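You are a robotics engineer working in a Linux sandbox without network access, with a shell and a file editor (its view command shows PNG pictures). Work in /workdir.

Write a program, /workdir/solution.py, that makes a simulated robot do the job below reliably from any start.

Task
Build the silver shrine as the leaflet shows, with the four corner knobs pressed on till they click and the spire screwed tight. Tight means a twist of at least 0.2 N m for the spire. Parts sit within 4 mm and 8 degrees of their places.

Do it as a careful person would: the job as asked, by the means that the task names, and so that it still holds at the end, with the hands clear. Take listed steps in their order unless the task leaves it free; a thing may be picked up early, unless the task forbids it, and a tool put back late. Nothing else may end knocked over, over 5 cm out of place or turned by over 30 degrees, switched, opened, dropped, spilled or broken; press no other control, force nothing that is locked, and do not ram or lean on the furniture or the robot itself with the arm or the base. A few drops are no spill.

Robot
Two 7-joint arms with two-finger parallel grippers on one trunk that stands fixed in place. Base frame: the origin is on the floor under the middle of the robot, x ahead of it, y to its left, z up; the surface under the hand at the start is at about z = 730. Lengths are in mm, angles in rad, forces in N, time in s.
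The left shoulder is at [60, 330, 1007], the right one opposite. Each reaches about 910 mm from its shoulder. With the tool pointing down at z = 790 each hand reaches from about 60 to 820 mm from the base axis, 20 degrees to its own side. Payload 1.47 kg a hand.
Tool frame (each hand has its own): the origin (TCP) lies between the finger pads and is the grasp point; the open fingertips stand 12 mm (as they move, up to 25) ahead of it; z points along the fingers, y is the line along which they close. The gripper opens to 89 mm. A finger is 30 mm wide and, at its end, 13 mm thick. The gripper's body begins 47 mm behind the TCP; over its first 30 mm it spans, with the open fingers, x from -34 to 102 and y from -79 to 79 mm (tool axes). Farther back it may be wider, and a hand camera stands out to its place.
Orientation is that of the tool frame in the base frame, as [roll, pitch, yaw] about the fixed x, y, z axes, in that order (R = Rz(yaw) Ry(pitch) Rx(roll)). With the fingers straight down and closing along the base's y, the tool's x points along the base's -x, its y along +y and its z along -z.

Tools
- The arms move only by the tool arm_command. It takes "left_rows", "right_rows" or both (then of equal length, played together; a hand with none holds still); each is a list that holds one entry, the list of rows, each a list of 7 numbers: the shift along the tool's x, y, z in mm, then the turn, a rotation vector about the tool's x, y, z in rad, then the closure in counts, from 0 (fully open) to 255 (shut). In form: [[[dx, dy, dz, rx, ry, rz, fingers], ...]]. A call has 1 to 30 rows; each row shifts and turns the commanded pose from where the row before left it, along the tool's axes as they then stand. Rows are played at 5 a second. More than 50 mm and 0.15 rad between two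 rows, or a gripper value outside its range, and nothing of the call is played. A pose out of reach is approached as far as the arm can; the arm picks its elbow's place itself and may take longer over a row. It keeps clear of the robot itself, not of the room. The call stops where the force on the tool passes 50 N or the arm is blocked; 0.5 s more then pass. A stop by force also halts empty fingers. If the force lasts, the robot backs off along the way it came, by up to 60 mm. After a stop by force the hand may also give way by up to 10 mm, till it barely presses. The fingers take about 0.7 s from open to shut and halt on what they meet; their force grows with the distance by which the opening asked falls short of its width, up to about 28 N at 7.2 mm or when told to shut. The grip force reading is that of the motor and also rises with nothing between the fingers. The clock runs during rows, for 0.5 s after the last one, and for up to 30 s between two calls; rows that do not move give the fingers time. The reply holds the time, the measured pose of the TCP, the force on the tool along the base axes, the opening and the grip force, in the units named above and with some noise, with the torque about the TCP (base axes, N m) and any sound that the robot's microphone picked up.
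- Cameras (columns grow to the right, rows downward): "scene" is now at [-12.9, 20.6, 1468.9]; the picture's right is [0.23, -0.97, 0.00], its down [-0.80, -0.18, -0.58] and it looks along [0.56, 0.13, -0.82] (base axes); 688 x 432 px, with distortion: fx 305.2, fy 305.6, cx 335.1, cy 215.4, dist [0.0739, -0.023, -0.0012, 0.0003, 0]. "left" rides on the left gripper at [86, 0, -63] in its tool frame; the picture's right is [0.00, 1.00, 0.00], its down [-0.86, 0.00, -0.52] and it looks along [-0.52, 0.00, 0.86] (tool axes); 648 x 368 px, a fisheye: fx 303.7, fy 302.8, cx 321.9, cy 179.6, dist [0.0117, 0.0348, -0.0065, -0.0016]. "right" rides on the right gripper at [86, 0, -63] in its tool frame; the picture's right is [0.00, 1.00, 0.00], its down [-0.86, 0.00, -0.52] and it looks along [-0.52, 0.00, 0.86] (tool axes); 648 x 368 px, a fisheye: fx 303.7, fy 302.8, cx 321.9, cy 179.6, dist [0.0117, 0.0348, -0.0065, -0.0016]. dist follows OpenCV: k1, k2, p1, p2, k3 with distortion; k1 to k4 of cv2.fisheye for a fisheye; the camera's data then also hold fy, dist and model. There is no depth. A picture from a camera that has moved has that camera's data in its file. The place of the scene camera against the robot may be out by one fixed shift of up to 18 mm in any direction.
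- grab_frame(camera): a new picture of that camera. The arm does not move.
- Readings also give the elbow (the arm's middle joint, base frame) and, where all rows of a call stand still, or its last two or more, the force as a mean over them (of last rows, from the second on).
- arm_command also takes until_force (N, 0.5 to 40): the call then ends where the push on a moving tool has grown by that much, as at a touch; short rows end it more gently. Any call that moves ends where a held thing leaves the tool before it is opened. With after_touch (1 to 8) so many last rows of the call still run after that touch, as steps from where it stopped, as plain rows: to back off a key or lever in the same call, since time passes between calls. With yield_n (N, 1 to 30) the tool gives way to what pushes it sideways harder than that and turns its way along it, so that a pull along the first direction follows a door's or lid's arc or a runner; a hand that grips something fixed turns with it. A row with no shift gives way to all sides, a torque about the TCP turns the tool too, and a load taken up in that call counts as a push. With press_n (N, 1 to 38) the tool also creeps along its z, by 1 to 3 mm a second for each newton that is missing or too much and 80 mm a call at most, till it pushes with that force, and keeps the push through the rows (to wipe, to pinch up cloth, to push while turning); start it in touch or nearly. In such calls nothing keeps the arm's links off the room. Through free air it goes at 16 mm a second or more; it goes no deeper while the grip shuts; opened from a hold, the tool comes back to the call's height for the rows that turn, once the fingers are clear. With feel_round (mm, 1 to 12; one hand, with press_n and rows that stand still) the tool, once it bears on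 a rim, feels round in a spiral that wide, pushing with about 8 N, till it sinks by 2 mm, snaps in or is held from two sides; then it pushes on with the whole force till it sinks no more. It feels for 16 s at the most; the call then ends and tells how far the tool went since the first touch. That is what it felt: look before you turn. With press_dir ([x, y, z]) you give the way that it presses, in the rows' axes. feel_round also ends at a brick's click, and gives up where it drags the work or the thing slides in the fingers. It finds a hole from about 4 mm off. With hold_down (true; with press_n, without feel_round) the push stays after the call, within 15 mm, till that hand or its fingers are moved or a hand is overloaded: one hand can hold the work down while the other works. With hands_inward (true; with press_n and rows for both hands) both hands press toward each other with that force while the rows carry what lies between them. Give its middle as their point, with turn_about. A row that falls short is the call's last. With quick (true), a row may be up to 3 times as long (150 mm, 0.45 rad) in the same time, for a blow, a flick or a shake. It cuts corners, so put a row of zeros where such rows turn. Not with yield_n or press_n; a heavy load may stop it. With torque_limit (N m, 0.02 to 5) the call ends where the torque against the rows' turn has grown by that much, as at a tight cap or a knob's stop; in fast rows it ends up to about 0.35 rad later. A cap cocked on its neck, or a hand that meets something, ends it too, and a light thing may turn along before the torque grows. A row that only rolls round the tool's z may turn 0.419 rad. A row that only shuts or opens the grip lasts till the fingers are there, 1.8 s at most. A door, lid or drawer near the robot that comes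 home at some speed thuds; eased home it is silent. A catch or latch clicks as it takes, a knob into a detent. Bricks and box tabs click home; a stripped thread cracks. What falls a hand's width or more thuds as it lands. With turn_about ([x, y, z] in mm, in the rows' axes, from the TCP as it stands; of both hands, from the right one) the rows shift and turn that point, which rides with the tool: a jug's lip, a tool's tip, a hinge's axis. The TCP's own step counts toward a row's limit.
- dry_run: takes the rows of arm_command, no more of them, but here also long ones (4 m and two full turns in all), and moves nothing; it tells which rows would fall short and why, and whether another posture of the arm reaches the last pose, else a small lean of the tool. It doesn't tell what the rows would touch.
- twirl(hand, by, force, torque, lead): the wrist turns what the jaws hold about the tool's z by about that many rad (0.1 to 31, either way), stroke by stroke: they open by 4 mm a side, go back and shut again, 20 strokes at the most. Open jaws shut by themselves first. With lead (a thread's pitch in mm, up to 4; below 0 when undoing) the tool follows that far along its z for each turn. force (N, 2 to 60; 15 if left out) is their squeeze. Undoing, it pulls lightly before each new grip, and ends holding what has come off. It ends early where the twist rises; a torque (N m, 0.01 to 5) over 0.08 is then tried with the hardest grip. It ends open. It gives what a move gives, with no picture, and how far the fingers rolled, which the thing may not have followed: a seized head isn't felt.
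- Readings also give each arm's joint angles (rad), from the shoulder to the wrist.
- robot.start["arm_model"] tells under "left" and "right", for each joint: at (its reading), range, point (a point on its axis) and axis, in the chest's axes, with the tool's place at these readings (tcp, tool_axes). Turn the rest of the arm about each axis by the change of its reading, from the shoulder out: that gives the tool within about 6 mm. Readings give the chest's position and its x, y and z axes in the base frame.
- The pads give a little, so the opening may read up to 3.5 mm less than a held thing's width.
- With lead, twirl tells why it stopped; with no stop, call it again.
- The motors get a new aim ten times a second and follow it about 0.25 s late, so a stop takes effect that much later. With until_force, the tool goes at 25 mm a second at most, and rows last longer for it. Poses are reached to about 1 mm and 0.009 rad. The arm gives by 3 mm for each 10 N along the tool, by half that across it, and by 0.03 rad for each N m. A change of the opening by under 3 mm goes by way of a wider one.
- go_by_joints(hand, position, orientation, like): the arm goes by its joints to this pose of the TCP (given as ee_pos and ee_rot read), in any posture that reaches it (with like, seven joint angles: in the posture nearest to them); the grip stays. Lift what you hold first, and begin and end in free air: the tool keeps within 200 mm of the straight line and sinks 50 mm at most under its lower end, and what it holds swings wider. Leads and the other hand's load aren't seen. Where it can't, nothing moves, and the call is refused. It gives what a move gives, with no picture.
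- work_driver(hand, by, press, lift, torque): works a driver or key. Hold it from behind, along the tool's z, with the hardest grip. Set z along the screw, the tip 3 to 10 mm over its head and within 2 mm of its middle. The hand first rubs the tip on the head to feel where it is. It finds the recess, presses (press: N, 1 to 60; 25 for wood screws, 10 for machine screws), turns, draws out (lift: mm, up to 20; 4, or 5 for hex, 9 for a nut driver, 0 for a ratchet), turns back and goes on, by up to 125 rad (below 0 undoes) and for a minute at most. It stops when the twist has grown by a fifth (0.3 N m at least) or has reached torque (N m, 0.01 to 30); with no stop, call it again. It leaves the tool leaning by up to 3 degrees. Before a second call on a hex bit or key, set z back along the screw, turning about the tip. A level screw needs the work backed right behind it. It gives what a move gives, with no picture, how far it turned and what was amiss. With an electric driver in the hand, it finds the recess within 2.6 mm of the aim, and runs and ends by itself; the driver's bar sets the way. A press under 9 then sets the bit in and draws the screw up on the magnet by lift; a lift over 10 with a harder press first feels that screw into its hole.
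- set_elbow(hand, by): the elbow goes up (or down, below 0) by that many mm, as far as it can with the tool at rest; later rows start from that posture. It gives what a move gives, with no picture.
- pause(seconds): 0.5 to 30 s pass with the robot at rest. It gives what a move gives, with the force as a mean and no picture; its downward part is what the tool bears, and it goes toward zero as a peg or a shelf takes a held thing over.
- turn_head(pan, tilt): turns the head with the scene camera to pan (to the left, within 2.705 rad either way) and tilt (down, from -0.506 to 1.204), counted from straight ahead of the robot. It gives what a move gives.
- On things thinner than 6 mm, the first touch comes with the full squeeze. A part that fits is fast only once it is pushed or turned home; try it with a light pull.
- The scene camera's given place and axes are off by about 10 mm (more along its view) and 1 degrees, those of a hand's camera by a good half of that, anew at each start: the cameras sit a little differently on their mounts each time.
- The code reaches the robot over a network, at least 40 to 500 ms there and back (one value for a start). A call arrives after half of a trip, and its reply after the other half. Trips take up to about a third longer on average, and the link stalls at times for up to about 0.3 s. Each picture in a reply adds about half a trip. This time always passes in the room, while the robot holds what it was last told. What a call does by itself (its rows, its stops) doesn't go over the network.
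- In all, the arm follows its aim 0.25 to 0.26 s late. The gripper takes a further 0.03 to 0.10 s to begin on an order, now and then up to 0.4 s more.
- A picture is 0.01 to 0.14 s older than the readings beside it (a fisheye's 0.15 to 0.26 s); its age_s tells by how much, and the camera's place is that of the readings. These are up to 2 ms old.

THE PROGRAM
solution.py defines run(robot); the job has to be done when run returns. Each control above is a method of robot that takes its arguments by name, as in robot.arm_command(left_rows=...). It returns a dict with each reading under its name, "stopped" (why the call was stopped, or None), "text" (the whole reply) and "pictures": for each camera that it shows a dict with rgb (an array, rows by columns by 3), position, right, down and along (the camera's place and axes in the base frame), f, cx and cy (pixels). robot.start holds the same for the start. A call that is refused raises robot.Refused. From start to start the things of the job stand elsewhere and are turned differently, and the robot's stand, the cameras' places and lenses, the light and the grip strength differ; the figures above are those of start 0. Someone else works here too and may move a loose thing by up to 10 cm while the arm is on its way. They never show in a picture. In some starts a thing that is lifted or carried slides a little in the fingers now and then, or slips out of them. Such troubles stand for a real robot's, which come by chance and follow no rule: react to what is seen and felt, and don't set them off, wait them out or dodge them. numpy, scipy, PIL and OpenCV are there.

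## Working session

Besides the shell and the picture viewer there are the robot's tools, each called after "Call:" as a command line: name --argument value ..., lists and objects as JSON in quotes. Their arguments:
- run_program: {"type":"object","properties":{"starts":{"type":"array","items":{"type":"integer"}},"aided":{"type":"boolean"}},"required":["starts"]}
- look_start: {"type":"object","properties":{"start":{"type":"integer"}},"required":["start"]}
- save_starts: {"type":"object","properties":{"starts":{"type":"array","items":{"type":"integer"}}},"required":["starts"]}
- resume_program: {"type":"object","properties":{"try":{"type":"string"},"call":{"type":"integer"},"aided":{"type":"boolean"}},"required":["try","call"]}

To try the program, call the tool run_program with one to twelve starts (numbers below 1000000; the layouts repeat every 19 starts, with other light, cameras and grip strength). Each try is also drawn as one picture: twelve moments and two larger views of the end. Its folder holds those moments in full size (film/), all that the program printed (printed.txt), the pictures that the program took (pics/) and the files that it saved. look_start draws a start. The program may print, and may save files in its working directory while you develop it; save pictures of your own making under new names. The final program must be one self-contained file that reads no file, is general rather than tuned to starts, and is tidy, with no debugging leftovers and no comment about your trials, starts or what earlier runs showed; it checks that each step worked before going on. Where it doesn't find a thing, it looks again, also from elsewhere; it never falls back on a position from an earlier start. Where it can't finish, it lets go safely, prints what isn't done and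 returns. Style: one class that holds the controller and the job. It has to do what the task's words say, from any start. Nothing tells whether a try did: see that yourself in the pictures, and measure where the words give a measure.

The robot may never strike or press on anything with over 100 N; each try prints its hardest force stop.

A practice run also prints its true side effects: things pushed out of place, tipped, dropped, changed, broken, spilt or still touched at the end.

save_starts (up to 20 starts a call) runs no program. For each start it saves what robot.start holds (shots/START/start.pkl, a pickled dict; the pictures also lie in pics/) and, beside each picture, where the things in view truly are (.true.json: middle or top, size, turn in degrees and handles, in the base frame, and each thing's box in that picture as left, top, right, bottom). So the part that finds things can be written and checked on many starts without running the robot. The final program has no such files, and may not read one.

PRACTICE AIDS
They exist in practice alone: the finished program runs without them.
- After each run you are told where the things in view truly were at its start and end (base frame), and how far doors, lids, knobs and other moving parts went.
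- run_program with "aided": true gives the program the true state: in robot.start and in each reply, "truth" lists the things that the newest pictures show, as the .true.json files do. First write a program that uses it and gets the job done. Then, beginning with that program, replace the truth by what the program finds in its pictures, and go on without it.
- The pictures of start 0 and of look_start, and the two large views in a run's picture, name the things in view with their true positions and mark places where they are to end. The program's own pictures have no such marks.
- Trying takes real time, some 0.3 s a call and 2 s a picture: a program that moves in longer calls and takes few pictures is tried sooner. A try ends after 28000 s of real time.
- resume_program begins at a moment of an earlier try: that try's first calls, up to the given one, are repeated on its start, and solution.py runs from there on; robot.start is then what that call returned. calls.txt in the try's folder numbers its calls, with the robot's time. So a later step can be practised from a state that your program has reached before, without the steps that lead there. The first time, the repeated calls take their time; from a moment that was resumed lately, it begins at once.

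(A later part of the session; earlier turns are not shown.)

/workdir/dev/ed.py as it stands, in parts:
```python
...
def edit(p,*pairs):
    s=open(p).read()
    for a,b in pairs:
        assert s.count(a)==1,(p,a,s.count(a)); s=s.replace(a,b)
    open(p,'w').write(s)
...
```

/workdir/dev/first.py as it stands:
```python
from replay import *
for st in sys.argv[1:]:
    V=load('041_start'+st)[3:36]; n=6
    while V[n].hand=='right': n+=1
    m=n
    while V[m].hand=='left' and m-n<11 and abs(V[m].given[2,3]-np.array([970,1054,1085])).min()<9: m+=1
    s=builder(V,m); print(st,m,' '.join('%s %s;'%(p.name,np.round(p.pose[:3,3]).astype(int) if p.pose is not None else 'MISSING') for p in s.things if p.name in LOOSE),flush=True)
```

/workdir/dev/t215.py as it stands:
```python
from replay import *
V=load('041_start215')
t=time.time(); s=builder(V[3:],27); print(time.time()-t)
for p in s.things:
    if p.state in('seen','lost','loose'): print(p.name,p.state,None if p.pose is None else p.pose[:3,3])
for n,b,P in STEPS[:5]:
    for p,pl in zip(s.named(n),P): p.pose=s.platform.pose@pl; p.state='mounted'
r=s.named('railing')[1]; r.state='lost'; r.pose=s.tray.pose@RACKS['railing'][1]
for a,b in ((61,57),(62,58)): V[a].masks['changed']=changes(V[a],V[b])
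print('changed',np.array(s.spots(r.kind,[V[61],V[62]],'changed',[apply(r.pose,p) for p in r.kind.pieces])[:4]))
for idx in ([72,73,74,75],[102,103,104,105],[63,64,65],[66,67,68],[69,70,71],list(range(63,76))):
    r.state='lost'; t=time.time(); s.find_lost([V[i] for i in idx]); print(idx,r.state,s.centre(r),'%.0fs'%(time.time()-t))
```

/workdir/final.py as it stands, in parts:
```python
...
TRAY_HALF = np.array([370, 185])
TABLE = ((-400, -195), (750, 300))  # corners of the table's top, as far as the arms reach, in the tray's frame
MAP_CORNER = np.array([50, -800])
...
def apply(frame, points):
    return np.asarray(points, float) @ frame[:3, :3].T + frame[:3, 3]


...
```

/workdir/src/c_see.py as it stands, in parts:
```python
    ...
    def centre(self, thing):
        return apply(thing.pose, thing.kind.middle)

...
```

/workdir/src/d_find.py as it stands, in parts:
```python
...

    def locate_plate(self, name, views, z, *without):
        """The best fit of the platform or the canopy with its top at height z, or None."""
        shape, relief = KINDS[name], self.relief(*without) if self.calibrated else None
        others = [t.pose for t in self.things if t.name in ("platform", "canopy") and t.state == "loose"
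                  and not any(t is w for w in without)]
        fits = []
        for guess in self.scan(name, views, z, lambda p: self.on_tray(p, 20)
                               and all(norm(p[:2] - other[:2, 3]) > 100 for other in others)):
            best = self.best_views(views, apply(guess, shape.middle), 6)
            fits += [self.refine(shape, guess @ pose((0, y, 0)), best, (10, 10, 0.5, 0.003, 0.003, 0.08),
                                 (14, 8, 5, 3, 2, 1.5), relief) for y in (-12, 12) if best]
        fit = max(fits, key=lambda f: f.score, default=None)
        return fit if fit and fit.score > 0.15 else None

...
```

```bash
cd /workdir; export OMP_NUM_THREADS=1 OPENBLAS_NUM_THREADS=1; PYTHONPATH=dev python3 - <<'E'
from ed import *
edit('src/a_head.py',
("TABLE = ((-400, -195), (750, 300))  # corners of the table's top, as far as the arms reach, in the tray's frame","TABLE = ((-420, -215), (750, 300))  # corners of the area where a part can lie, in the tray's frame"))
E
sh dev/build.sh; cp final.py solution.py; cp final.py data/final_042.py; awk 'length>120' final.py; diff data/final_041.py solution.py; cd dev; (python3 t215.py > /tmp/w0 & python3 first.py 218 221 > /tmp/w1; wait); cat /tmp/w0 /tmp/w1
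```

```text
1955 final.py
23a24
> TABLE = ((-420, -215), (750, 300))  # corners of the area where a part can lie, in the tray's frame
869c870,872
<         many pixels from the shape an edge is looked for in each round.
---
>         many pixels from the shape an edge is looked for in each round. The
>         score tells how well the edges bear the fit out: in all, in each view,
>         and in the direction in which they do so least.
874c877
<             rows, total = [np.zeros((0, len(x) + 3))], 0
---
>             rows, total = [np.zeros((0, len(x) + 4))], 0
894c897,898
<                     rows.append(np.column_stack([slopes, offset, strength, np.full(len(offset), index)])[visible])
---
>                     rows.append(np.column_stack([slopes, offset, strength, bearing(normal.T),
>                                                  np.full(len(offset), index)])[visible])
896c900
<             slopes, (offset, strength, source) = rows[:, :-3], rows[:, -3:].T
---
>             slopes, (offset, strength, direction, source) = rows[:, :-4], rows[:, -4:].T
904,906c908,911
<         return Record(x=x[:count] * sigma, score=support.sum() / max(len(support), 0.3 * total, 1),
<                       scores=[support[source == i].mean() if (source == i).sum() > 20 else np.nan
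<                               for i in range(len(views))])
---
>         facing, members = np.cos(direction[:, None] - around(6) / 2) ** 6, [source == i for i in range(len(views))]
>         weakest = sum(m.mean() * (support[m] @ facing[m] / (facing[m].sum(0) + 1)).min() for m in members if m.any())
>         return Record(x=x[:count] * sigma, score=support.sum() / max(len(support), 0.3 * total, 1), weakest=weakest,
>                       scores=[support[m].mean() if m.sum() > 20 else np.nan for m in members])
957,958c962,963
<         x, y = np.meshgrid(*[np.arange(m - r, m + r, step) for m, r in zip(self.tray.pose[:2, 3], (260, 500))],
<                            indexing="ij")
---
>         grid = np.meshgrid(*[np.arange(low, high, step) for low, high in zip(*TABLE)])
>         x, y, _ = np.moveaxis(apply(self.tray.pose, np.stack([*grid, 0 * grid[0]], -1)), -1, 0)
973c978,982
<         return sorted(points, key=lambda point: sum(norm((point - blank)[:2]) < 25 for blank in self.blanks))
---
>         return sorted(points, key=self.doubts)
> 
>     def doubts(self, point):
>         """How often a part has been looked for near this point in vain."""
>         return sum(norm((point - blank)[:2]) < 25 for blank in self.blanks)
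1210a1220,1221
>         for fit in fits if shape.turns else ():
>             fit.score = min(fit.score, 2.5 * fit.weakest)  # a long part's sides alone would match any straight strip
1231,1232c1242,1246
<                 offers += [(name, self.identify(name, point, views, relief, 3)) for name in names]
<                 if len(lost) == 1 and offers[-1][1].score > 0.25:
---
>                 for name in names:
>                     fit = self.identify(name, point, views, relief, 3)
>                     if fit.score > 0.15 and self.vacant(middle := apply(fit.pose, KINDS[name].middle)):
>                         offers.append((fit.score * 0.6 ** self.doubts(middle), name, fit.pose, middle))
>                 if len(lost) == 1 and offers and offers[-1][0] > 0.25:
1234c1248
<             for name, fit in sorted(offers, key=lambda offer: -offer[1].score):
---
>             for _, name, where, middle in sorted(offers, key=lambda offer: -offer[0]):
1236,1237c1250,1251
<                 if parts and fit.score > 0.15 and self.vacant(apply(fit.pose, KINDS[name].middle)):
<                     parts[0].pose, parts[0].state = fit.pose, "seen"
---
>                 if parts and self.vacant(middle):
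>                     parts[0].pose, parts[0].state = where, "seen"
1240,1241c1254,1257
<         """Whether no known part has its middle at this point."""
<         return all(norm(self.centre(t) - point) > 14 for t in self.things if t.state not in ("held", "lost"))
---
>         """Whether this point is over the table, and no known part has its middle there."""
>         local = apply(inv(self.tray.pose), point)[:2]
>         return (local == np.clip(local, *TABLE)).all() and all(
>             norm(self.centre(t) - point) > 14 for t in self.things if t.state not in ("held", "lost"))
1308c1324,1325
<         if part.state == "lost":
---
>         if part.state == "lost" or self.doubts(self.centre(part)):
>             part.state = "lost"
cal 0.30208669215814044 0.24408174072240116
69.02175450325012
platform loose [355.5 120.7 781.4]
canopy loose [303.3 359.7 745.1]
cushion seen [470.6  75.5 745. ]
dome seen [550. 413. 745.]
spire seen [213.1 226.  745. ]
knob seen [ 249.8 -308.9  730. ]
knob seen [ 310.3 -288.5  730. ]
knob seen [446.5 -59.3 745. ]
knob seen [383.1 -79.6 745. ]
changed [[ 410.2 -459.   745. ]
 [ 365.6 -176.4  766. ]]
[72, 73, 74, 75] seen [ 428.  -489.8  732. ] 11s
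[102, 103, 104, 105] lost [ 428.  -489.8  732. ] 40s
[63, 64, 65] lost [ 428.  -489.8  732. ] 24s
[66, 67, 68] lost [ 428.  -489.8  732. ] 18s
[69, 70, 71] seen [ 428.6 -485.1  732. ] 10s
[63, 64, 65, 66, 67, 68, 69, 70, 71, 72, 73, 74, 75] seen [ 428.5 -485.3  732. ] 9s
cal 0.2735245516194164 0.231525996366274
218 28 canopy [390 332 746]; cushion [536  37 745]; dome MISSING; spire [628 130 745]; knob [ 411 -266  764]; knob [ 292 -247  745]; knob [ 277 -181  745]; knob [337 -95 745];
cal 0.306016411927527 0.2277853224811896
221 28 canopy [400 225 745]; cushion [587 110 745]; dome [606 321 745]; spire [676 273 745]; knob [ 563 -306  745]; knob [ 471 -254  745]; knob [ 481 -371  745]; knob [592 -74 745];
```

```bash
cd /workdir; export OMP_NUM_THREADS=1 OPENBLAS_NUM_THREADS=1; cp data/final_041.py solution.py; PYTHONPATH=dev python3 - <<'E'
from ed import *
edit('src/c_see.py',
("np.arange(low, high, step) for low, high in zip(*TABLE)","np.arange(low - 60, high, step) for low, high in zip(*TABLE)"),
("""        return sorted(points, key=self.doubts)
""","""        return sorted(filter(self.on_table, points), key=self.doubts)
"""))
edit('src/d_find.py',
("""        local = apply(inv(self.tray.pose), point)[:2]
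        return (local == np.clip(local, *TABLE)).all() and all(
            norm(self.centre(t) - point) > 14 for t in self.things if t.state not in ("held", "lost"))
""","""        known = [t for t in self.things if t.state not in ("held", "lost")]
        return self.on_table(point) and all(norm(self.centre(t) - point) > 14 for t in known)
"""),
("""    def locate_plate(self""","""    def on_table(self, point):
        local = apply(inv(self.tray.pose), point)[:2]
        return (local == np.clip(local, *TABLE)).all()

    def locate_plate(self"""))
E
sh dev/build.sh; cp data/final_041.py solution.py; awk 'length>120' final.py; cd dev; (python3 first.py 218 222 > /tmp/w0 & python3 first.py 223 214 > /tmp/w1; wait); cat /tmp/w0 /tmp/w1
```

```text
1958 final.py
cal 0.2735245516194164 0.231525996366274
218 28 canopy [390 332 746]; cushion [536  37 745]; dome [585 465 744]; spire [628 130 745]; knob [ 411 -266  764]; knob [ 292 -247  745]; knob [ 277 -181  745]; knob [337 -95 745];
cal 0.29801602096328644 0.24405129084516144
222 28 canopy [322 319 745]; cushion [533 399 745]; dome [598 326 764]; spire [476 -53 745]; knob [ 555 -287  745]; knob [ 282 -312  744]; knob [293 -95 744]; knob [241 110 745];
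cal 0.29446152665951886 0.24256704894219014
223 27 canopy [412 315 745]; cushion [664 337 745]; dome [533 492 746]; spire [604 403 745]; knob [ 478 -176  745]; knob [ 482 -136  745]; knob [561 196 745]; knob [331 -21 745];
cal 0.3093155704127684 0.218587557348203
214 28 canopy [430 219 745]; cushion [589  65 745]; dome [641 271 745]; spire [676   8 745]; knob [ 314 -462  735]; knob [ 486 -353  745]; knob [ 351 -262  745]; knob [ 394 -425  744];
```

```bash
cd /workdir; cp final.py solution.py; cp final.py data/final_042.py; md5sum solution.py
```

```text
7939fc145088ddd7cad133a2c65eb069  solution.py
```

Call:
run_program --starts '[215,224,225,226,227,228,229,230,231,232,233,234]' --aided false

```text
start 215: the program ran to its end; ended at 3064 s after 1771 calls; force stops 0; side effects: none; picture: runs/042_start215/film.png
truly, at the start (base frame, mm): shrine platform middle [345.0, 122.0, 763.0], turned -91.0 degrees; pillar middle [514.0, -35.0, 820.0], turned -91.0 degrees; pillar middle [513.0, -90.0, 820.0], turned -91.0 degrees; pillar middle [513.0, -145.0, 820.0], turned -91.0 degrees; pillar middle [512.0, -200.0, 820.0], turned -91.0 degrees; railing middle [334.0, -63.0, 772.0], turned -91.0 degrees; railing middle [333.0, -173.0, 772.0], turned -91.0 degrees; red arch middle [525.0, 75.0, 802.0], turned -91.0 degrees; lotus seat middle [478.0, 335.0, 768.0], turned -91.0 degrees; velvet cushion middle [470.0, 76.0, 754.0], turned 180.0 degrees; little vase middle [474.0, 173.0, 769.0], turned -91.0 degrees; little vase middle [528.0, 172.0, 769.0], turned -91.0 degrees; canopy middle [303.0, 360.0, 788.0], turned -79.0 degrees; shrine dome middle [550.0, 413.0, 766.0], turned 79.0 degrees; gable middle [414.0, -64.0, 778.0], turned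 -91.0 degrees; gable middle [412.0, -174.0, 778.0], turned -91.0 degrees
truly, at the end (base frame, mm): shrine platform middle [345.0, 122.0, 763.0], turned -91.0 degrees; pillar middle [302.0, 47.0, 836.0], turned -1.0 degrees; pillar middle [409.0, 196.0, 836.0], turned -1.0 degrees; pillar middle [406.0, 46.0, 836.0], turned -1.0 degrees; pillar middle [305.0, 197.0, 836.0], turned -1.0 degrees; railing middle [356.0, 196.0, 788.0], turned -1.0 degrees; red arch middle [407.0, 121.0, 818.0], turned -91.0 degrees; lotus seat middle [364.0, 121.0, 788.0], turned 89.0 degrees; little vase middle [314.0, 158.0, 791.0], turned -1.0 degrees; little vase middle [314.0, 86.0, 791.0], turned -62.0 degrees; canopy middle [356.0, 121.0, 929.0], turned 89.0 degrees; shrine dome middle [550.0, 413.0, 766.0], turned 79.0 degrees; gable middle [414.0, -64.0, 778.0], turned -91.0 degrees; gable middle [412.0, -174.0, 778.0], turned -91.0 degrees; corner knob middle [444.0, 94.0, 760.0], turned -89.0 degrees; corner knob middle [305.0, 197.0, 913.0], turned 122.0 degrees
Trouble: the canopy is not seen between the fingers
Trouble: the right hand was stopped on its way: stopped (right hand): the held thing left the tool; the commanded pose is now the measured one
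Trouble: the right hand finds no way
Trouble: the right hand finds no way
Trouble: the right hand finds no way
Not done: knob, gable, dome, spire, spire tight

start 224: the program ran to its end; ended at 1831 s after 1073 calls; force stops 0; side effects: none; picture: runs/042_start224/film.png
truly, at the start (base frame, mm): shrine platform middle [342.0, 111.0, 763.0], turned -90.0 degrees; pillar middle [514.0, -43.0, 820.0], turned -90.0 degrees; pillar middle [515.0, -98.0, 820.0], turned -90.0 degrees; pillar middle [515.0, -153.0, 820.0], turned -90.0 degrees; pillar middle [515.0, -208.0, 820.0], turned -90.0 degrees; railing middle [334.0, -74.0, 772.0], turned -90.0 degrees; railing middle [335.0, -184.0, 772.0], turned -90.0 degrees; red arch middle [524.0, 67.0, 802.0], turned -90.0 degrees; lotus seat middle [472.0, 327.0, 768.0], turned -90.0 degrees; velvet cushion middle [538.0, 230.0, 754.0], turned 63.0 degrees; little vase middle [471.0, 165.0, 769.0], turned -90.0 degrees; little vase middle [525.0, 165.0, 769.0], turned -90.0 degrees; canopy middle [304.0, 311.0, 788.0], turned -173.0 degrees; shrine dome middle [462.0, 422.0, 766.0], turned -90.0 degrees; gable middle [414.0, -73.0, 778.0], turned -90.0 degrees; gable middle [415.0, -183.0, 778.0], turned -90.0 degrees
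truly, at the end (base frame, mm): shrine platform middle [344.0, 112.0, 763.0], turned -90.0 degrees; pillar middle [304.0, 187.0, 836.0], turned 0.0 degrees; pillar middle [304.0, 37.0, 836.0], turned -90.0 degrees; railing middle [356.0, 187.0, 788.0], turned 0.0 degrees; lotus seat middle [364.0, 112.0, 788.0], turned 90.0 degrees; little vase middle [313.0, 76.0, 791.0], turned 160.0 degrees; little vase middle [313.0, 148.0, 791.0], turned -135.0 degrees; canopy middle [356.0, 112.0, 929.0], turned 90.0 degrees; shrine dome middle [356.0, 113.0, 943.0], turned -136.0 degrees; gable middle [305.0, 113.0, 911.0], turned -90.0 degrees; gable middle [408.0, 113.0, 911.0], turned -90.0 degrees; corner knob middle [408.0, 187.0, 913.0], turned 4.0 degrees; corner knob middle [303.0, 187.0, 913.0], turned -55.0 degrees; corner knob middle [408.0, 37.0, 913.0], turned -138.0 degrees; corner knob middle [304.0, 37.0, 913.0], turned 17.0 degrees; spire middle [356.0, 112.0, 985.0], turned 14.0 degrees

start 225: the program ran to its end; ended at 2250 s after 1284 calls; force stops 0; side effects: none; picture: runs/042_start225/film.png
truly, at the start (base frame, mm): shrine platform middle [444.0, -14.0, 763.0], turned -89.0 degrees; pillar middle [667.0, -181.0, 820.0], turned -90.0 degrees; pillar middle [668.0, -236.0, 820.0], turned -90.0 degrees; pillar middle [668.0, -291.0, 820.0], turned -90.0 degrees; pillar middle [668.0, -346.0, 820.0], turned -90.0 degrees; railing middle [487.0, -212.0, 772.0], turned -90.0 degrees; railing middle [488.0, -322.0, 772.0], turned -90.0 degrees; red arch middle [677.0, -71.0, 802.0], turned -90.0 degrees; lotus seat middle [625.0, 189.0, 768.0], turned -90.0 degrees; velvet cushion middle [596.0, -66.0, 754.0], turned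 -16.0 degrees; little vase middle [624.0, 26.0, 769.0], turned -90.0 degrees; little vase middle [678.0, 26.0, 769.0], turned -90.0 degrees; canopy middle [466.0, 248.0, 788.0], turned 2.0 degrees; shrine dome middle [673.0, 285.0, 766.0], turned 177.0 degrees; gable middle [567.0, -212.0, 778.0], turned -90.0 degrees; gable middle [568.0, -322.0, 778.0], turned -90.0 degrees
truly, at the end (base frame, mm): shrine platform middle [445.0, -14.0, 763.0], turned -89.0 degrees; pillar middle [406.0, -90.0, 836.0], turned -89.0 degrees; pillar middle [403.0, 60.0, 836.0], turned 1.0 degrees; lotus seat middle [464.0, -14.0, 788.0], turned 105.0 degrees; little vase middle [414.0, 21.0, 791.0], turned -31.0 degrees; little vase middle [414.0, -51.0, 791.0], turned 170.0 degrees; canopy middle [456.0, -14.0, 929.0], turned -89.0 degrees; shrine dome middle [455.0, -15.0, 943.0], turned 140.0 degrees; gable middle [404.0, -15.0, 911.0], turned -89.0 degrees; gable middle [508.0, -14.0, 911.0], turned -89.0 degrees; corner knob middle [406.0, -90.0, 913.0], turned 6.0 degrees; corner knob middle [507.0, 62.0, 913.0], turned 164.0 degrees; corner knob middle [510.0, -88.0, 913.0], turned 65.0 degrees; corner knob middle [403.0, 60.0, 913.0], turned 91.0 degrees; spire middle [456.0, -14.0, 985.0], turned 166.0 degrees; blue name plate middle [517.0, 455.0, 766.0], turned -90.0 degrees
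Trouble: the right hand was stopped on its way: stopped in row 1 (right hand): the held thing left the tool; the commanded pose is now the measured one

start 226: the program ran to its end; ended at 2059 s after 1235 calls; force stops 0; side effects: none; picture: runs/042_start226/film.png
truly, at the start (base frame, mm): shrine platform middle [464.0, 121.0, 763.0], turned -92.0 degrees; pillar middle [672.0, -87.0, 820.0], turned -89.0 degrees; pillar middle [673.0, -142.0, 820.0], turned -89.0 degrees; pillar middle [674.0, -197.0, 820.0], turned -89.0 degrees; pillar middle [676.0, -252.0, 820.0], turned -89.0 degrees; railing middle [492.0, -121.0, 772.0], turned -89.0 degrees; railing middle [495.0, -231.0, 772.0], turned -89.0 degrees; red arch middle [679.0, 24.0, 802.0], turned -89.0 degrees; lotus seat middle [622.0, 282.0, 768.0], turned -89.0 degrees; velvet cushion middle [724.0, 386.0, 754.0], turned 57.0 degrees; little vase middle [624.0, 120.0, 769.0], turned -89.0 degrees; little vase middle [678.0, 121.0, 769.0], turned -89.0 degrees; canopy middle [448.0, 323.0, 788.0], turned -11.0 degrees; shrine dome middle [643.0, 367.0, 766.0], turned 117.0 degrees; gable middle [572.0, -119.0, 778.0], turned -89.0 degrees; gable middle [575.0, -229.0, 778.0], turned -89.0 degrees
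truly, at the end (base frame, mm): shrine platform middle [465.0, 122.0, 763.0], turned -92.0 degrees; pillar middle [422.0, 48.0, 836.0], turned -92.0 degrees; pillar middle [427.0, 198.0, 836.0], turned -92.0 degrees; railing middle [479.0, 197.0, 788.0], turned -2.0 degrees; lotus seat middle [484.0, 122.0, 788.0], turned 128.0 degrees; little vase middle [433.0, 87.0, 791.0], turned 148.0 degrees; little vase middle [436.0, 159.0, 791.0], turned -140.0 degrees; canopy middle [477.0, 122.0, 929.0], turned 88.0 degrees; shrine dome middle [477.0, 123.0, 943.0], turned 49.0 degrees; gable middle [425.0, 124.0, 911.0], turned -92.0 degrees; gable middle [529.0, 120.0, 911.0], turned -92.0 degrees; corner knob middle [526.0, 45.0, 913.0], turned -9.0 degrees; corner knob middle [422.0, 48.0, 913.0], turned -143.0 degrees; corner knob middle [531.0, 195.0, 913.0], turned 14.0 degrees; corner knob middle [427.0, 198.0, 913.0], turned 130.0 degrees; spire middle [477.0, 122.0, 985.0], turned -150.0 degrees

start 227: the program ran to its end; ended at 1980 s after 1177 calls; force stops 0; side effects: none; picture: runs/042_start227/film.png
truly, at the start (base frame, mm): shrine platform middle [473.0, 23.0, 763.0], turned -164.0 degrees; pillar middle [672.0, -153.0, 820.0], turned -90.0 degrees; pillar middle [672.0, -208.0, 820.0], turned -90.0 degrees; pillar middle [672.0, -263.0, 820.0], turned -90.0 degrees; pillar middle [672.0, -318.0, 820.0], turned -90.0 degrees; railing middle [492.0, -183.0, 772.0], turned -90.0 degrees; railing middle [492.0, -293.0, 772.0], turned -90.0 degrees; red arch middle [682.0, -43.0, 802.0], turned -90.0 degrees; lotus seat middle [632.0, 217.0, 768.0], turned -90.0 degrees; velvet cushion middle [706.0, 112.0, 754.0],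 turned 153.0 degrees; little vase middle [630.0, 55.0, 769.0], turned -90.0 degrees; little vase middle [684.0, 55.0, 769.0], turned -90.0 degrees; canopy middle [452.0, 298.0, 788.0], turned 105.0 degrees; shrine dome middle [618.0, 353.0, 766.0], turned 170.0 degrees; gable middle [572.0, -183.0, 778.0], turned -90.0 degrees; gable middle [572.0, -293.0, 778.0], turned -90.0 degrees
truly, at the end (base frame, mm): shrine platform middle [475.0, 23.0, 763.0], turned -164.0 degrees; pillar middle [536.0, 83.0, 836.0], turned -164.0 degrees; pillar middle [392.0, 42.0, 836.0], turned -74.0 degrees; pillar middle [420.0, -58.0, 836.0], turned -74.0 degrees; railing middle [406.0, -8.0, 788.0], turned -74.0 degrees; red arch middle [492.0, -37.0, 818.0], turned -164.0 degrees; lotus seat middle [480.0, 4.0, 788.0], turned 31.0 degrees; canopy middle [479.0, 13.0, 929.0], turned -164.0 degrees; shrine dome middle [479.0, 12.0, 943.0], turned -169.0 degrees; gable middle [493.0, -38.0, 911.0], turned -164.0 degrees; gable middle [465.0, 63.0, 911.0], turned -163.0 degrees; corner knob middle [536.0, 83.0, 913.0], turned 115.0 degrees; corner knob middle [420.0, -58.0, 913.0], turned -111.0 degrees; corner knob middle [564.0, -17.0, 913.0], turned 61.0 degrees; corner knob middle [392.0, 42.0, 913.0], turned -142.0 degrees; spire middle [479.0, 13.0, 985.0], turned 45.0 degrees

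start 228: the program ran to its end; ended at 1888 s after 1069 calls; force stops 0; side effects: none; picture: runs/042_start228/film.png
truly, at the start (base frame, mm): shrine platform middle [427.0, 143.0, 763.0], turned 178.0 degrees; pillar middle [618.0, -9.0, 820.0], turned -89.0 degrees; pillar middle [619.0, -64.0, 820.0], turned -89.0 degrees; pillar middle [620.0, -119.0, 820.0], turned -89.0 degrees; pillar middle [620.0, -174.0, 820.0], turned -89.0 degrees; railing middle [438.0, -41.0, 772.0], turned -89.0 degrees; railing middle [440.0, -151.0, 772.0], turned -89.0 degrees; red arch middle [627.0, 101.0, 802.0], turned -89.0 degrees; lotus seat middle [573.0, 361.0, 768.0], turned -89.0 degrees; velvet cushion middle [645.0, 272.0, 754.0], turned -69.0 degrees; little vase middle [573.0, 198.0, 769.0], turned -89.0 degrees; little vase middle [627.0, 199.0, 769.0], turned -89.0 degrees; canopy middle [414.0, 387.0, 788.0], turned 128.0 degrees; shrine dome middle [639.0, 512.0, 766.0], turned -144.0 degrees; gable middle [518.0, -40.0, 778.0], turned -89.0 degrees; gable middle [520.0, -150.0, 778.0], turned -89.0 degrees
truly, at the end (base frame, mm): shrine platform middle [428.0, 143.0, 763.0], turned 179.0 degrees; pillar middle [354.0, 186.0, 836.0], turned -91.0 degrees; pillar middle [352.0, 82.0, 836.0], turned -1.0 degrees; railing middle [353.0, 134.0, 788.0], turned -91.0 degrees; little vase middle [393.0, 175.0, 791.0], turned -108.0 degrees; canopy middle [428.0, 131.0, 929.0], turned 178.0 degrees; shrine dome middle [428.0, 132.0, 943.0], turned -117.0 degrees; gable middle [429.0, 183.0, 911.0], turned -2.0 degrees; gable middle [426.0, 79.0, 911.0], turned 178.0 degrees; corner knob middle [501.0, 77.0, 913.0], turned -128.0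 degrees; corner knob middle [354.0, 186.0, 913.0], turned 133.0 degrees; corner knob middle [352.0, 82.0, 913.0], turned -57.0 degrees; corner knob middle [504.0, 182.0, 913.0], turned -166.0 degrees; spire middle [428.0, 131.0, 985.0], turned 115.0 degrees; blue name plate middle [467.0, 655.0, 766.0], turned -90.0 degrees; red name plate middle [515.0, 655.0, 766.0], turned -90.0 degrees

start 229: the program ran to its end; ended at 2106 s after 1129 calls; force stops 0; side effects: none; picture: runs/042_start229/film.png
truly, at the start (base frame, mm): shrine platform middle [416.0, 166.0, 763.0], turned -102.0 degrees; pillar middle [623.0, -1.0, 820.0], turned -90.0 degrees; pillar middle [623.0, -56.0, 820.0], turned -90.0 degrees; pillar middle [623.0, -111.0, 820.0], turned -90.0 degrees; pillar middle [623.0, -166.0, 820.0], turned -90.0 degrees; railing middle [443.0, -31.0, 772.0], turned -90.0 degrees; railing middle [443.0, -141.0, 772.0], turned -90.0 degrees; red arch middle [633.0, 109.0, 802.0], turned -90.0 degrees; lotus seat middle [583.0, 369.0, 768.0], turned -90.0 degrees; velvet cushion middle [588.0, 279.0, 754.0], turned -90.0 degrees; little vase middle [581.0, 206.0, 769.0], turned -90.0 degrees; little vase middle [635.0, 206.0, 769.0], turned -90.0 degrees; canopy middle [417.0, 440.0, 788.0], turned -117.0 degrees; shrine dome middle [674.0, 485.0, 766.0], turned -128.0 degrees; gable middle [523.0, -31.0, 778.0], turned -90.0 degrees; gable middle [523.0, -141.0, 778.0], turned -90.0 degrees
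truly, at the end (base frame, mm): shrine platform middle [417.0, 166.0, 763.0], turned -103.0 degrees; pillar middle [495.0, 226.0, 836.0], turned -102.0 degrees; pillar middle [394.0, 249.0, 836.0], turned -12.0 degrees; pillar middle [360.0, 102.0, 836.0], turned -102.0 degrees; pillar middle [462.0, 80.0, 836.0], turned -12.0 degrees; railing middle [444.0, 237.0, 788.0], turned -12.0 degrees; railing middle [411.0, 91.0, 788.0], turned -12.0 degrees; lotus seat middle [436.0, 163.0, 788.0], turned 91.0 degrees; little vase middle [379.0, 138.0, 791.0], turned -28.0 degrees; little vase middle [395.0, 209.0, 791.0], turned -147.0 degrees; canopy middle [428.0, 165.0, 929.0], turned 78.0 degrees; shrine dome middle [428.0, 165.0, 943.0], turned -175.0 degrees; gable middle [377.0, 176.0, 911.0], turned -102.0 degrees; gable middle [479.0, 153.0, 911.0], turned -103.0 degrees; corner knob middle [496.0, 226.0, 913.0], turned 119.0 degrees; corner knob middle [462.0, 80.0, 913.0], turned 49.0 degrees

start 230: the program ran to its end; ended at 1865 s after 1084 calls; force stops 0; side effects: none; picture: runs/042_start230/film.png
truly, at the start (base frame, mm): shrine platform middle [325.0, 58.0, 763.0], turned -123.0 degrees; pillar middle [522.0, -103.0, 820.0], turned -90.0 degrees; pillar middle [522.0, -158.0, 820.0], turned -90.0 degrees; pillar middle [522.0, -213.0, 820.0], turned -90.0 degrees; pillar middle [522.0, -268.0, 820.0], turned -90.0 degrees; railing middle [342.0, -133.0, 772.0], turned -90.0 degrees; railing middle [342.0, -243.0, 772.0], turned -90.0 degrees; red arch middle [532.0, 7.0, 802.0], turned -90.0 degrees; lotus seat middle [482.0, 267.0, 768.0], turned -90.0 degrees; velvet cushion middle [575.0, 380.0, 754.0], turned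 45.0 degrees; little vase middle [480.0, 105.0, 769.0], turned -90.0 degrees; little vase middle [534.0, 105.0, 769.0], turned -90.0 degrees; canopy middle [323.0, 327.0, 788.0], turned 164.0 degrees; shrine dome middle [555.0, 301.0, 766.0], turned -100.0 degrees; gable middle [422.0, -133.0, 778.0], turned -90.0 degrees; gable middle [422.0, -243.0, 778.0], turned -90.0 degrees
truly, at the end (base frame, mm): shrine platform middle [326.0, 58.0, 763.0], turned -124.0 degrees; pillar middle [334.0, 143.0, 836.0], turned -34.0 degrees; pillar middle [420.0, 85.0, 836.0], turned -34.0 degrees; pillar middle [336.0, -39.0, 836.0], turned -124.0 degrees; pillar middle [250.0, 18.0, 836.0], turned -34.0 degrees; railing middle [293.0, -11.0, 788.0], turned -34.0 degrees; little vase middle [320.0, 105.0, 791.0], turned -34.0 degrees; little vase middle [281.0, 45.0, 791.0], turned 26.0 degrees; canopy middle [335.0, 53.0, 929.0], turned -124.0 degrees; shrine dome middle [335.0, 53.0, 943.0], turned -148.0 degrees; gable middle [292.0, 82.0, 911.0], turned -124.0 degrees; gable middle [379.0, 24.0, 911.0], turned -124.0 degrees; corner knob middle [250.0, 18.0, 913.0], turned -31.0 degrees; corner knob middle [420.0, 85.0, 913.0], turned 18.0 degrees; corner knob middle [336.0, -39.0, 913.0], turned -74.0 degrees; corner knob middle [334.0, 143.0, 913.0], turned 109.0 degrees

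start 231: the program ran to its end; ended at 2095 s after 1122 calls; force stops 0; side effects: none; picture: runs/042_start231/film.png
truly, at the start (base frame, mm): shrine platform middle [350.0, 11.0, 763.0], turned -89.0 degrees; pillar middle [525.0, -139.0, 820.0], turned -89.0 degrees; pillar middle [527.0, -194.0, 820.0], turned -89.0 degrees; pillar middle [528.0, -249.0, 820.0], turned -89.0 degrees; pillar middle [529.0, -304.0, 820.0], turned -89.0 degrees; railing middle [346.0, -174.0, 772.0], turned -89.0 degrees; railing middle [349.0, -284.0, 772.0], turned -89.0 degrees; red arch middle [532.0, -29.0, 802.0], turned -89.0 degrees; lotus seat middle [476.0, 230.0, 768.0], turned -89.0 degrees; velvet cushion middle [589.0, 271.0, 749.0], turned -117.0 degrees; little vase middle [478.0, 67.0, 769.0], turned -89.0 degrees; little vase middle [532.0, 68.0, 769.0], turned -89.0 degrees; canopy middle [310.0, 283.0, 788.0], turned -53.0 degrees; shrine dome middle [463.0, 324.0, 766.0], turned -89.0 degrees; gable middle [426.0, -172.0, 778.0], turned -89.0 degrees; gable middle [429.0, -282.0, 778.0], turned -89.0 degrees
truly, at the end (base frame, mm): shrine platform middle [352.0, 11.0, 763.0], turned -89.0 degrees; pillar middle [312.0, -65.0, 836.0], turned -89.0 degrees; pillar middle [309.0, 85.0, 836.0], turned -88.0 degrees; pillar middle [413.0, 87.0, 836.0], turned 1.0 degrees; railing middle [361.0, 86.0, 788.0], turned 1.0 degrees; red arch middle [415.0, 12.0, 818.0], turned -89.0 degrees; lotus seat middle [371.0, 11.0, 788.0], turned 107.0 degrees; velvet cushion middle [371.0, 12.0, 810.0], turned -139.0 degrees; little vase middle [320.0, 46.0, 791.0], turned 17.0 degrees; little vase middle [322.0, -26.0, 791.0], turned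 167.0 degrees; canopy middle [363.0, 11.0, 929.0], turned -89.0 degrees; shrine dome middle [363.0, 11.0, 943.0], turned -123.0 degrees; gable middle [311.0, 10.0, 911.0], turned 91.0 degrees; gable middle [415.0, 12.0, 911.0], turned 91.0 degrees; corner knob middle [312.0, -65.0, 913.0], turned -157.0 degrees; corner knob middle [309.0, 85.0, 913.0], turned -7.0 degrees

start 232: the program ran to its end; ended at 2203 s after 1067 calls; force stops 0; side effects: none; picture: runs/042_start232/film.png
truly, at the start (base frame, mm): shrine platform middle [356.0, 74.0, 763.0], turned 84.0 degrees; pillar middle [561.0, -99.0, 820.0], turned -90.0 degrees; pillar middle [561.0, -154.0, 820.0], turned -90.0 degrees; pillar middle [560.0, -209.0, 820.0], turned -90.0 degrees; pillar middle [560.0, -264.0, 820.0], turned -90.0 degrees; railing middle [381.0, -129.0, 772.0], turned -90.0 degrees; railing middle [380.0, -239.0, 772.0], turned -90.0 degrees; red arch middle [571.0, 11.0, 802.0], turned -90.0 degrees; lotus seat middle [522.0, 271.0, 768.0], turned -90.0 degrees; velvet cushion middle [589.0, 371.0, 754.0], turned -137.0 degrees; little vase middle [520.0, 108.0, 769.0], turned -90.0 degrees; little vase middle [574.0, 108.0, 769.0], turned -90.0 degrees; canopy middle [349.0, 349.0, 788.0], turned -171.0 degrees; shrine dome middle [513.0, 366.0, 766.0], turned -90.0 degrees; gable middle [461.0, -129.0, 778.0], turned -90.0 degrees; gable middle [460.0, -239.0, 778.0], turned -90.0 degrees
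truly, at the end (base frame, mm): shrine platform middle [358.0, 75.0, 763.0], turned 84.0 degrees; pillar middle [407.0, 145.0, 836.0], turned -5.0 degrees; pillar middle [304.0, 156.0, 836.0], turned -93.0 degrees; pillar middle [390.0, -4.0, 836.0], turned -6.0 degrees; pillar middle [287.0, 8.0, 836.0], turned -96.0 degrees; railing middle [355.0, 151.0, 788.0], turned 173.0 degrees; red arch middle [295.0, 82.0, 818.0], turned 84.0 degrees; canopy middle [347.0, 77.0, 929.0], turned -96.0 degrees; shrine dome middle [347.0, 77.0, 943.0], turned -136.0 degrees; gable middle [295.0, 83.0, 911.0], turned 84.0 degrees; gable middle [399.0, 71.0, 911.0], turned 84.0 degrees; corner knob middle [287.0, 8.0, 913.0], turned -151.0 degrees; corner knob middle [407.0, 145.0, 913.0], turned 22.0 degrees; corner knob middle [390.0, -4.0, 913.0], turned 19.0 degrees; corner knob middle [303.0, 156.0, 913.0], turned -80.0 degrees; spire middle [347.0, 77.0, 985.0], turned 107.0 degrees

start 233: the program ran to its end; ended at 1914 s after 1112 calls; force stops 0; side effects: none; picture: runs/042_start233/film.png
truly, at the start (base frame, mm): shrine platform middle [452.0, -59.0, 763.0], turned -91.0 degrees; pillar middle [621.0, -215.0, 820.0], turned -91.0 degrees; pillar middle [621.0, -270.0, 820.0], turned -91.0 degrees; pillar middle [620.0, -325.0, 820.0], turned -91.0 degrees; pillar middle [620.0, -380.0, 820.0], turned -91.0 degrees; railing middle [441.0, -244.0, 772.0], turned -91.0 degrees; railing middle [440.0, -354.0, 772.0], turned -91.0 degrees; red arch middle [633.0, -105.0, 802.0], turned -91.0 degrees; lotus seat middle [585.0, 155.0, 768.0], turned -91.0 degrees; velvet cushion middle [589.0, 65.0, 754.0], turned -91.0 degrees; little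 vase middle [581.0, -7.0, 769.0], turned -91.0 degrees; little vase middle [635.0, -8.0, 769.0], turned -91.0 degrees; canopy middle [431.0, 218.0, 788.0], turned 45.0 degrees; shrine dome middle [640.0, 271.0, 766.0], turned 160.0 degrees; gable middle [521.0, -244.0, 778.0], turned -91.0 degrees; gable middle [520.0, -354.0, 778.0], turned -91.0 degrees
truly, at the end (base frame, mm): shrine platform middle [453.0, -59.0, 763.0], turned -90.0 degrees; pillar middle [412.0, -134.0, 836.0], turned -87.0 degrees; pillar middle [413.0, 17.0, 836.0], turned 0.0 degrees; railing middle [464.0, -134.0, 788.0], turned 0.0 degrees; lotus seat middle [473.0, -59.0, 788.0], turned 105.0 degrees; little vase middle [423.0, -22.0, 791.0], turned -1.0 degrees; little vase middle [423.0, -95.0, 791.0], turned -60.0 degrees; canopy middle [465.0, -59.0, 929.0], turned -90.0 degrees; shrine dome middle [465.0, -59.0, 943.0], turned 119.0 degrees; gable middle [517.0, -60.0, 911.0], turned -91.0 degrees; gable middle [413.0, -59.0, 911.0], turned -90.0 degrees; corner knob middle [413.0, 17.0, 913.0], turned -25.0 degrees; corner knob middle [412.0, -134.0, 913.0], turned -136.0 degrees; corner knob middle [516.0, -134.0, 913.0], turned 122.0 degrees; corner knob middle [517.0, 16.0, 913.0], turned -100.0 degrees; spire middle [465.0, -59.0, 985.0], turned 86.0 degrees

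start 234: the program ran to its end; ended at 2942 s after 1784 calls; force stops 0; side effects: none; picture: runs/042_start234/film.png
truly, at the start (base frame, mm): shrine platform middle [345.0, 122.0, 763.0], turned -91.0 degrees; pillar middle [514.0, -35.0, 820.0], turned -91.0 degrees; pillar middle [513.0, -90.0, 820.0], turned -91.0 degrees; pillar middle [513.0, -145.0, 820.0], turned -91.0 degrees; pillar middle [512.0, -200.0, 820.0], turned -91.0 degrees; railing middle [334.0, -63.0, 772.0], turned -91.0 degrees; railing middle [332.0, -173.0, 772.0], turned -91.0 degrees; red arch middle [525.0, 74.0, 802.0], turned -91.0 degrees; lotus seat middle [478.0, 335.0, 768.0], turned -91.0 degrees; velvet cushion middle [470.0, 76.0, 754.0], turned 180.0 degrees; little vase middle [474.0, 173.0, 769.0], turned -91.0 degrees; little vase middle [528.0, 172.0, 769.0], turned -91.0 degrees; canopy middle [303.0, 360.0, 788.0], turned -79.0 degrees; shrine dome middle [550.0, 413.0, 766.0], turned 79.0 degrees; gable middle [414.0, -64.0, 778.0], turned -91.0 degrees; gable middle [412.0, -174.0, 778.0], turned -91.0 degrees
truly, at the end (base frame, mm): shrine platform middle [346.0, 122.0, 763.0], turned -91.0 degrees; pillar middle [306.0, 198.0, 836.0], turned -1.0 degrees; pillar middle [304.0, 47.0, 836.0], turned -1.0 degrees; railing middle [357.0, 197.0, 788.0], turned -1.0 degrees; lotus seat middle [365.0, 121.0, 788.0], turned 90.0 degrees; little vase middle [316.0, 158.0, 791.0], turned -165.0 degrees; little vase middle [315.0, 86.0, 791.0], turned 148.0 degrees; canopy middle [357.0, 122.0, 929.0], turned -91.0 degrees; shrine dome middle [356.0, 122.0, 943.0], turned 40.0 degrees; gable middle [408.0, 121.0, 911.0], turned 89.0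 degrees; gable middle [305.0, 123.0, 911.0], turned 89.0 degrees; corner knob middle [408.0, 46.0, 913.0], turned -82.0 degrees; corner knob middle [410.0, 196.0, 913.0], turned -149.0 degrees; corner knob middle [304.0, 47.0, 913.0], turned 21.0 degrees; corner knob middle [306.0, 198.0, 913.0], turned 162.0 degrees; spire middle [357.0, 122.0, 985.0], turned -18.0 degrees
Trouble: the spire could not be gripped
Trouble: the spire could not be gripped
Trouble: a knob is not down on its pin
Trouble: the left hand was stopped on its way: stopped in row 5 (left hand): the held thing left the tool; the commanded pose is now the measured one
Trouble: the knob did not come up
```

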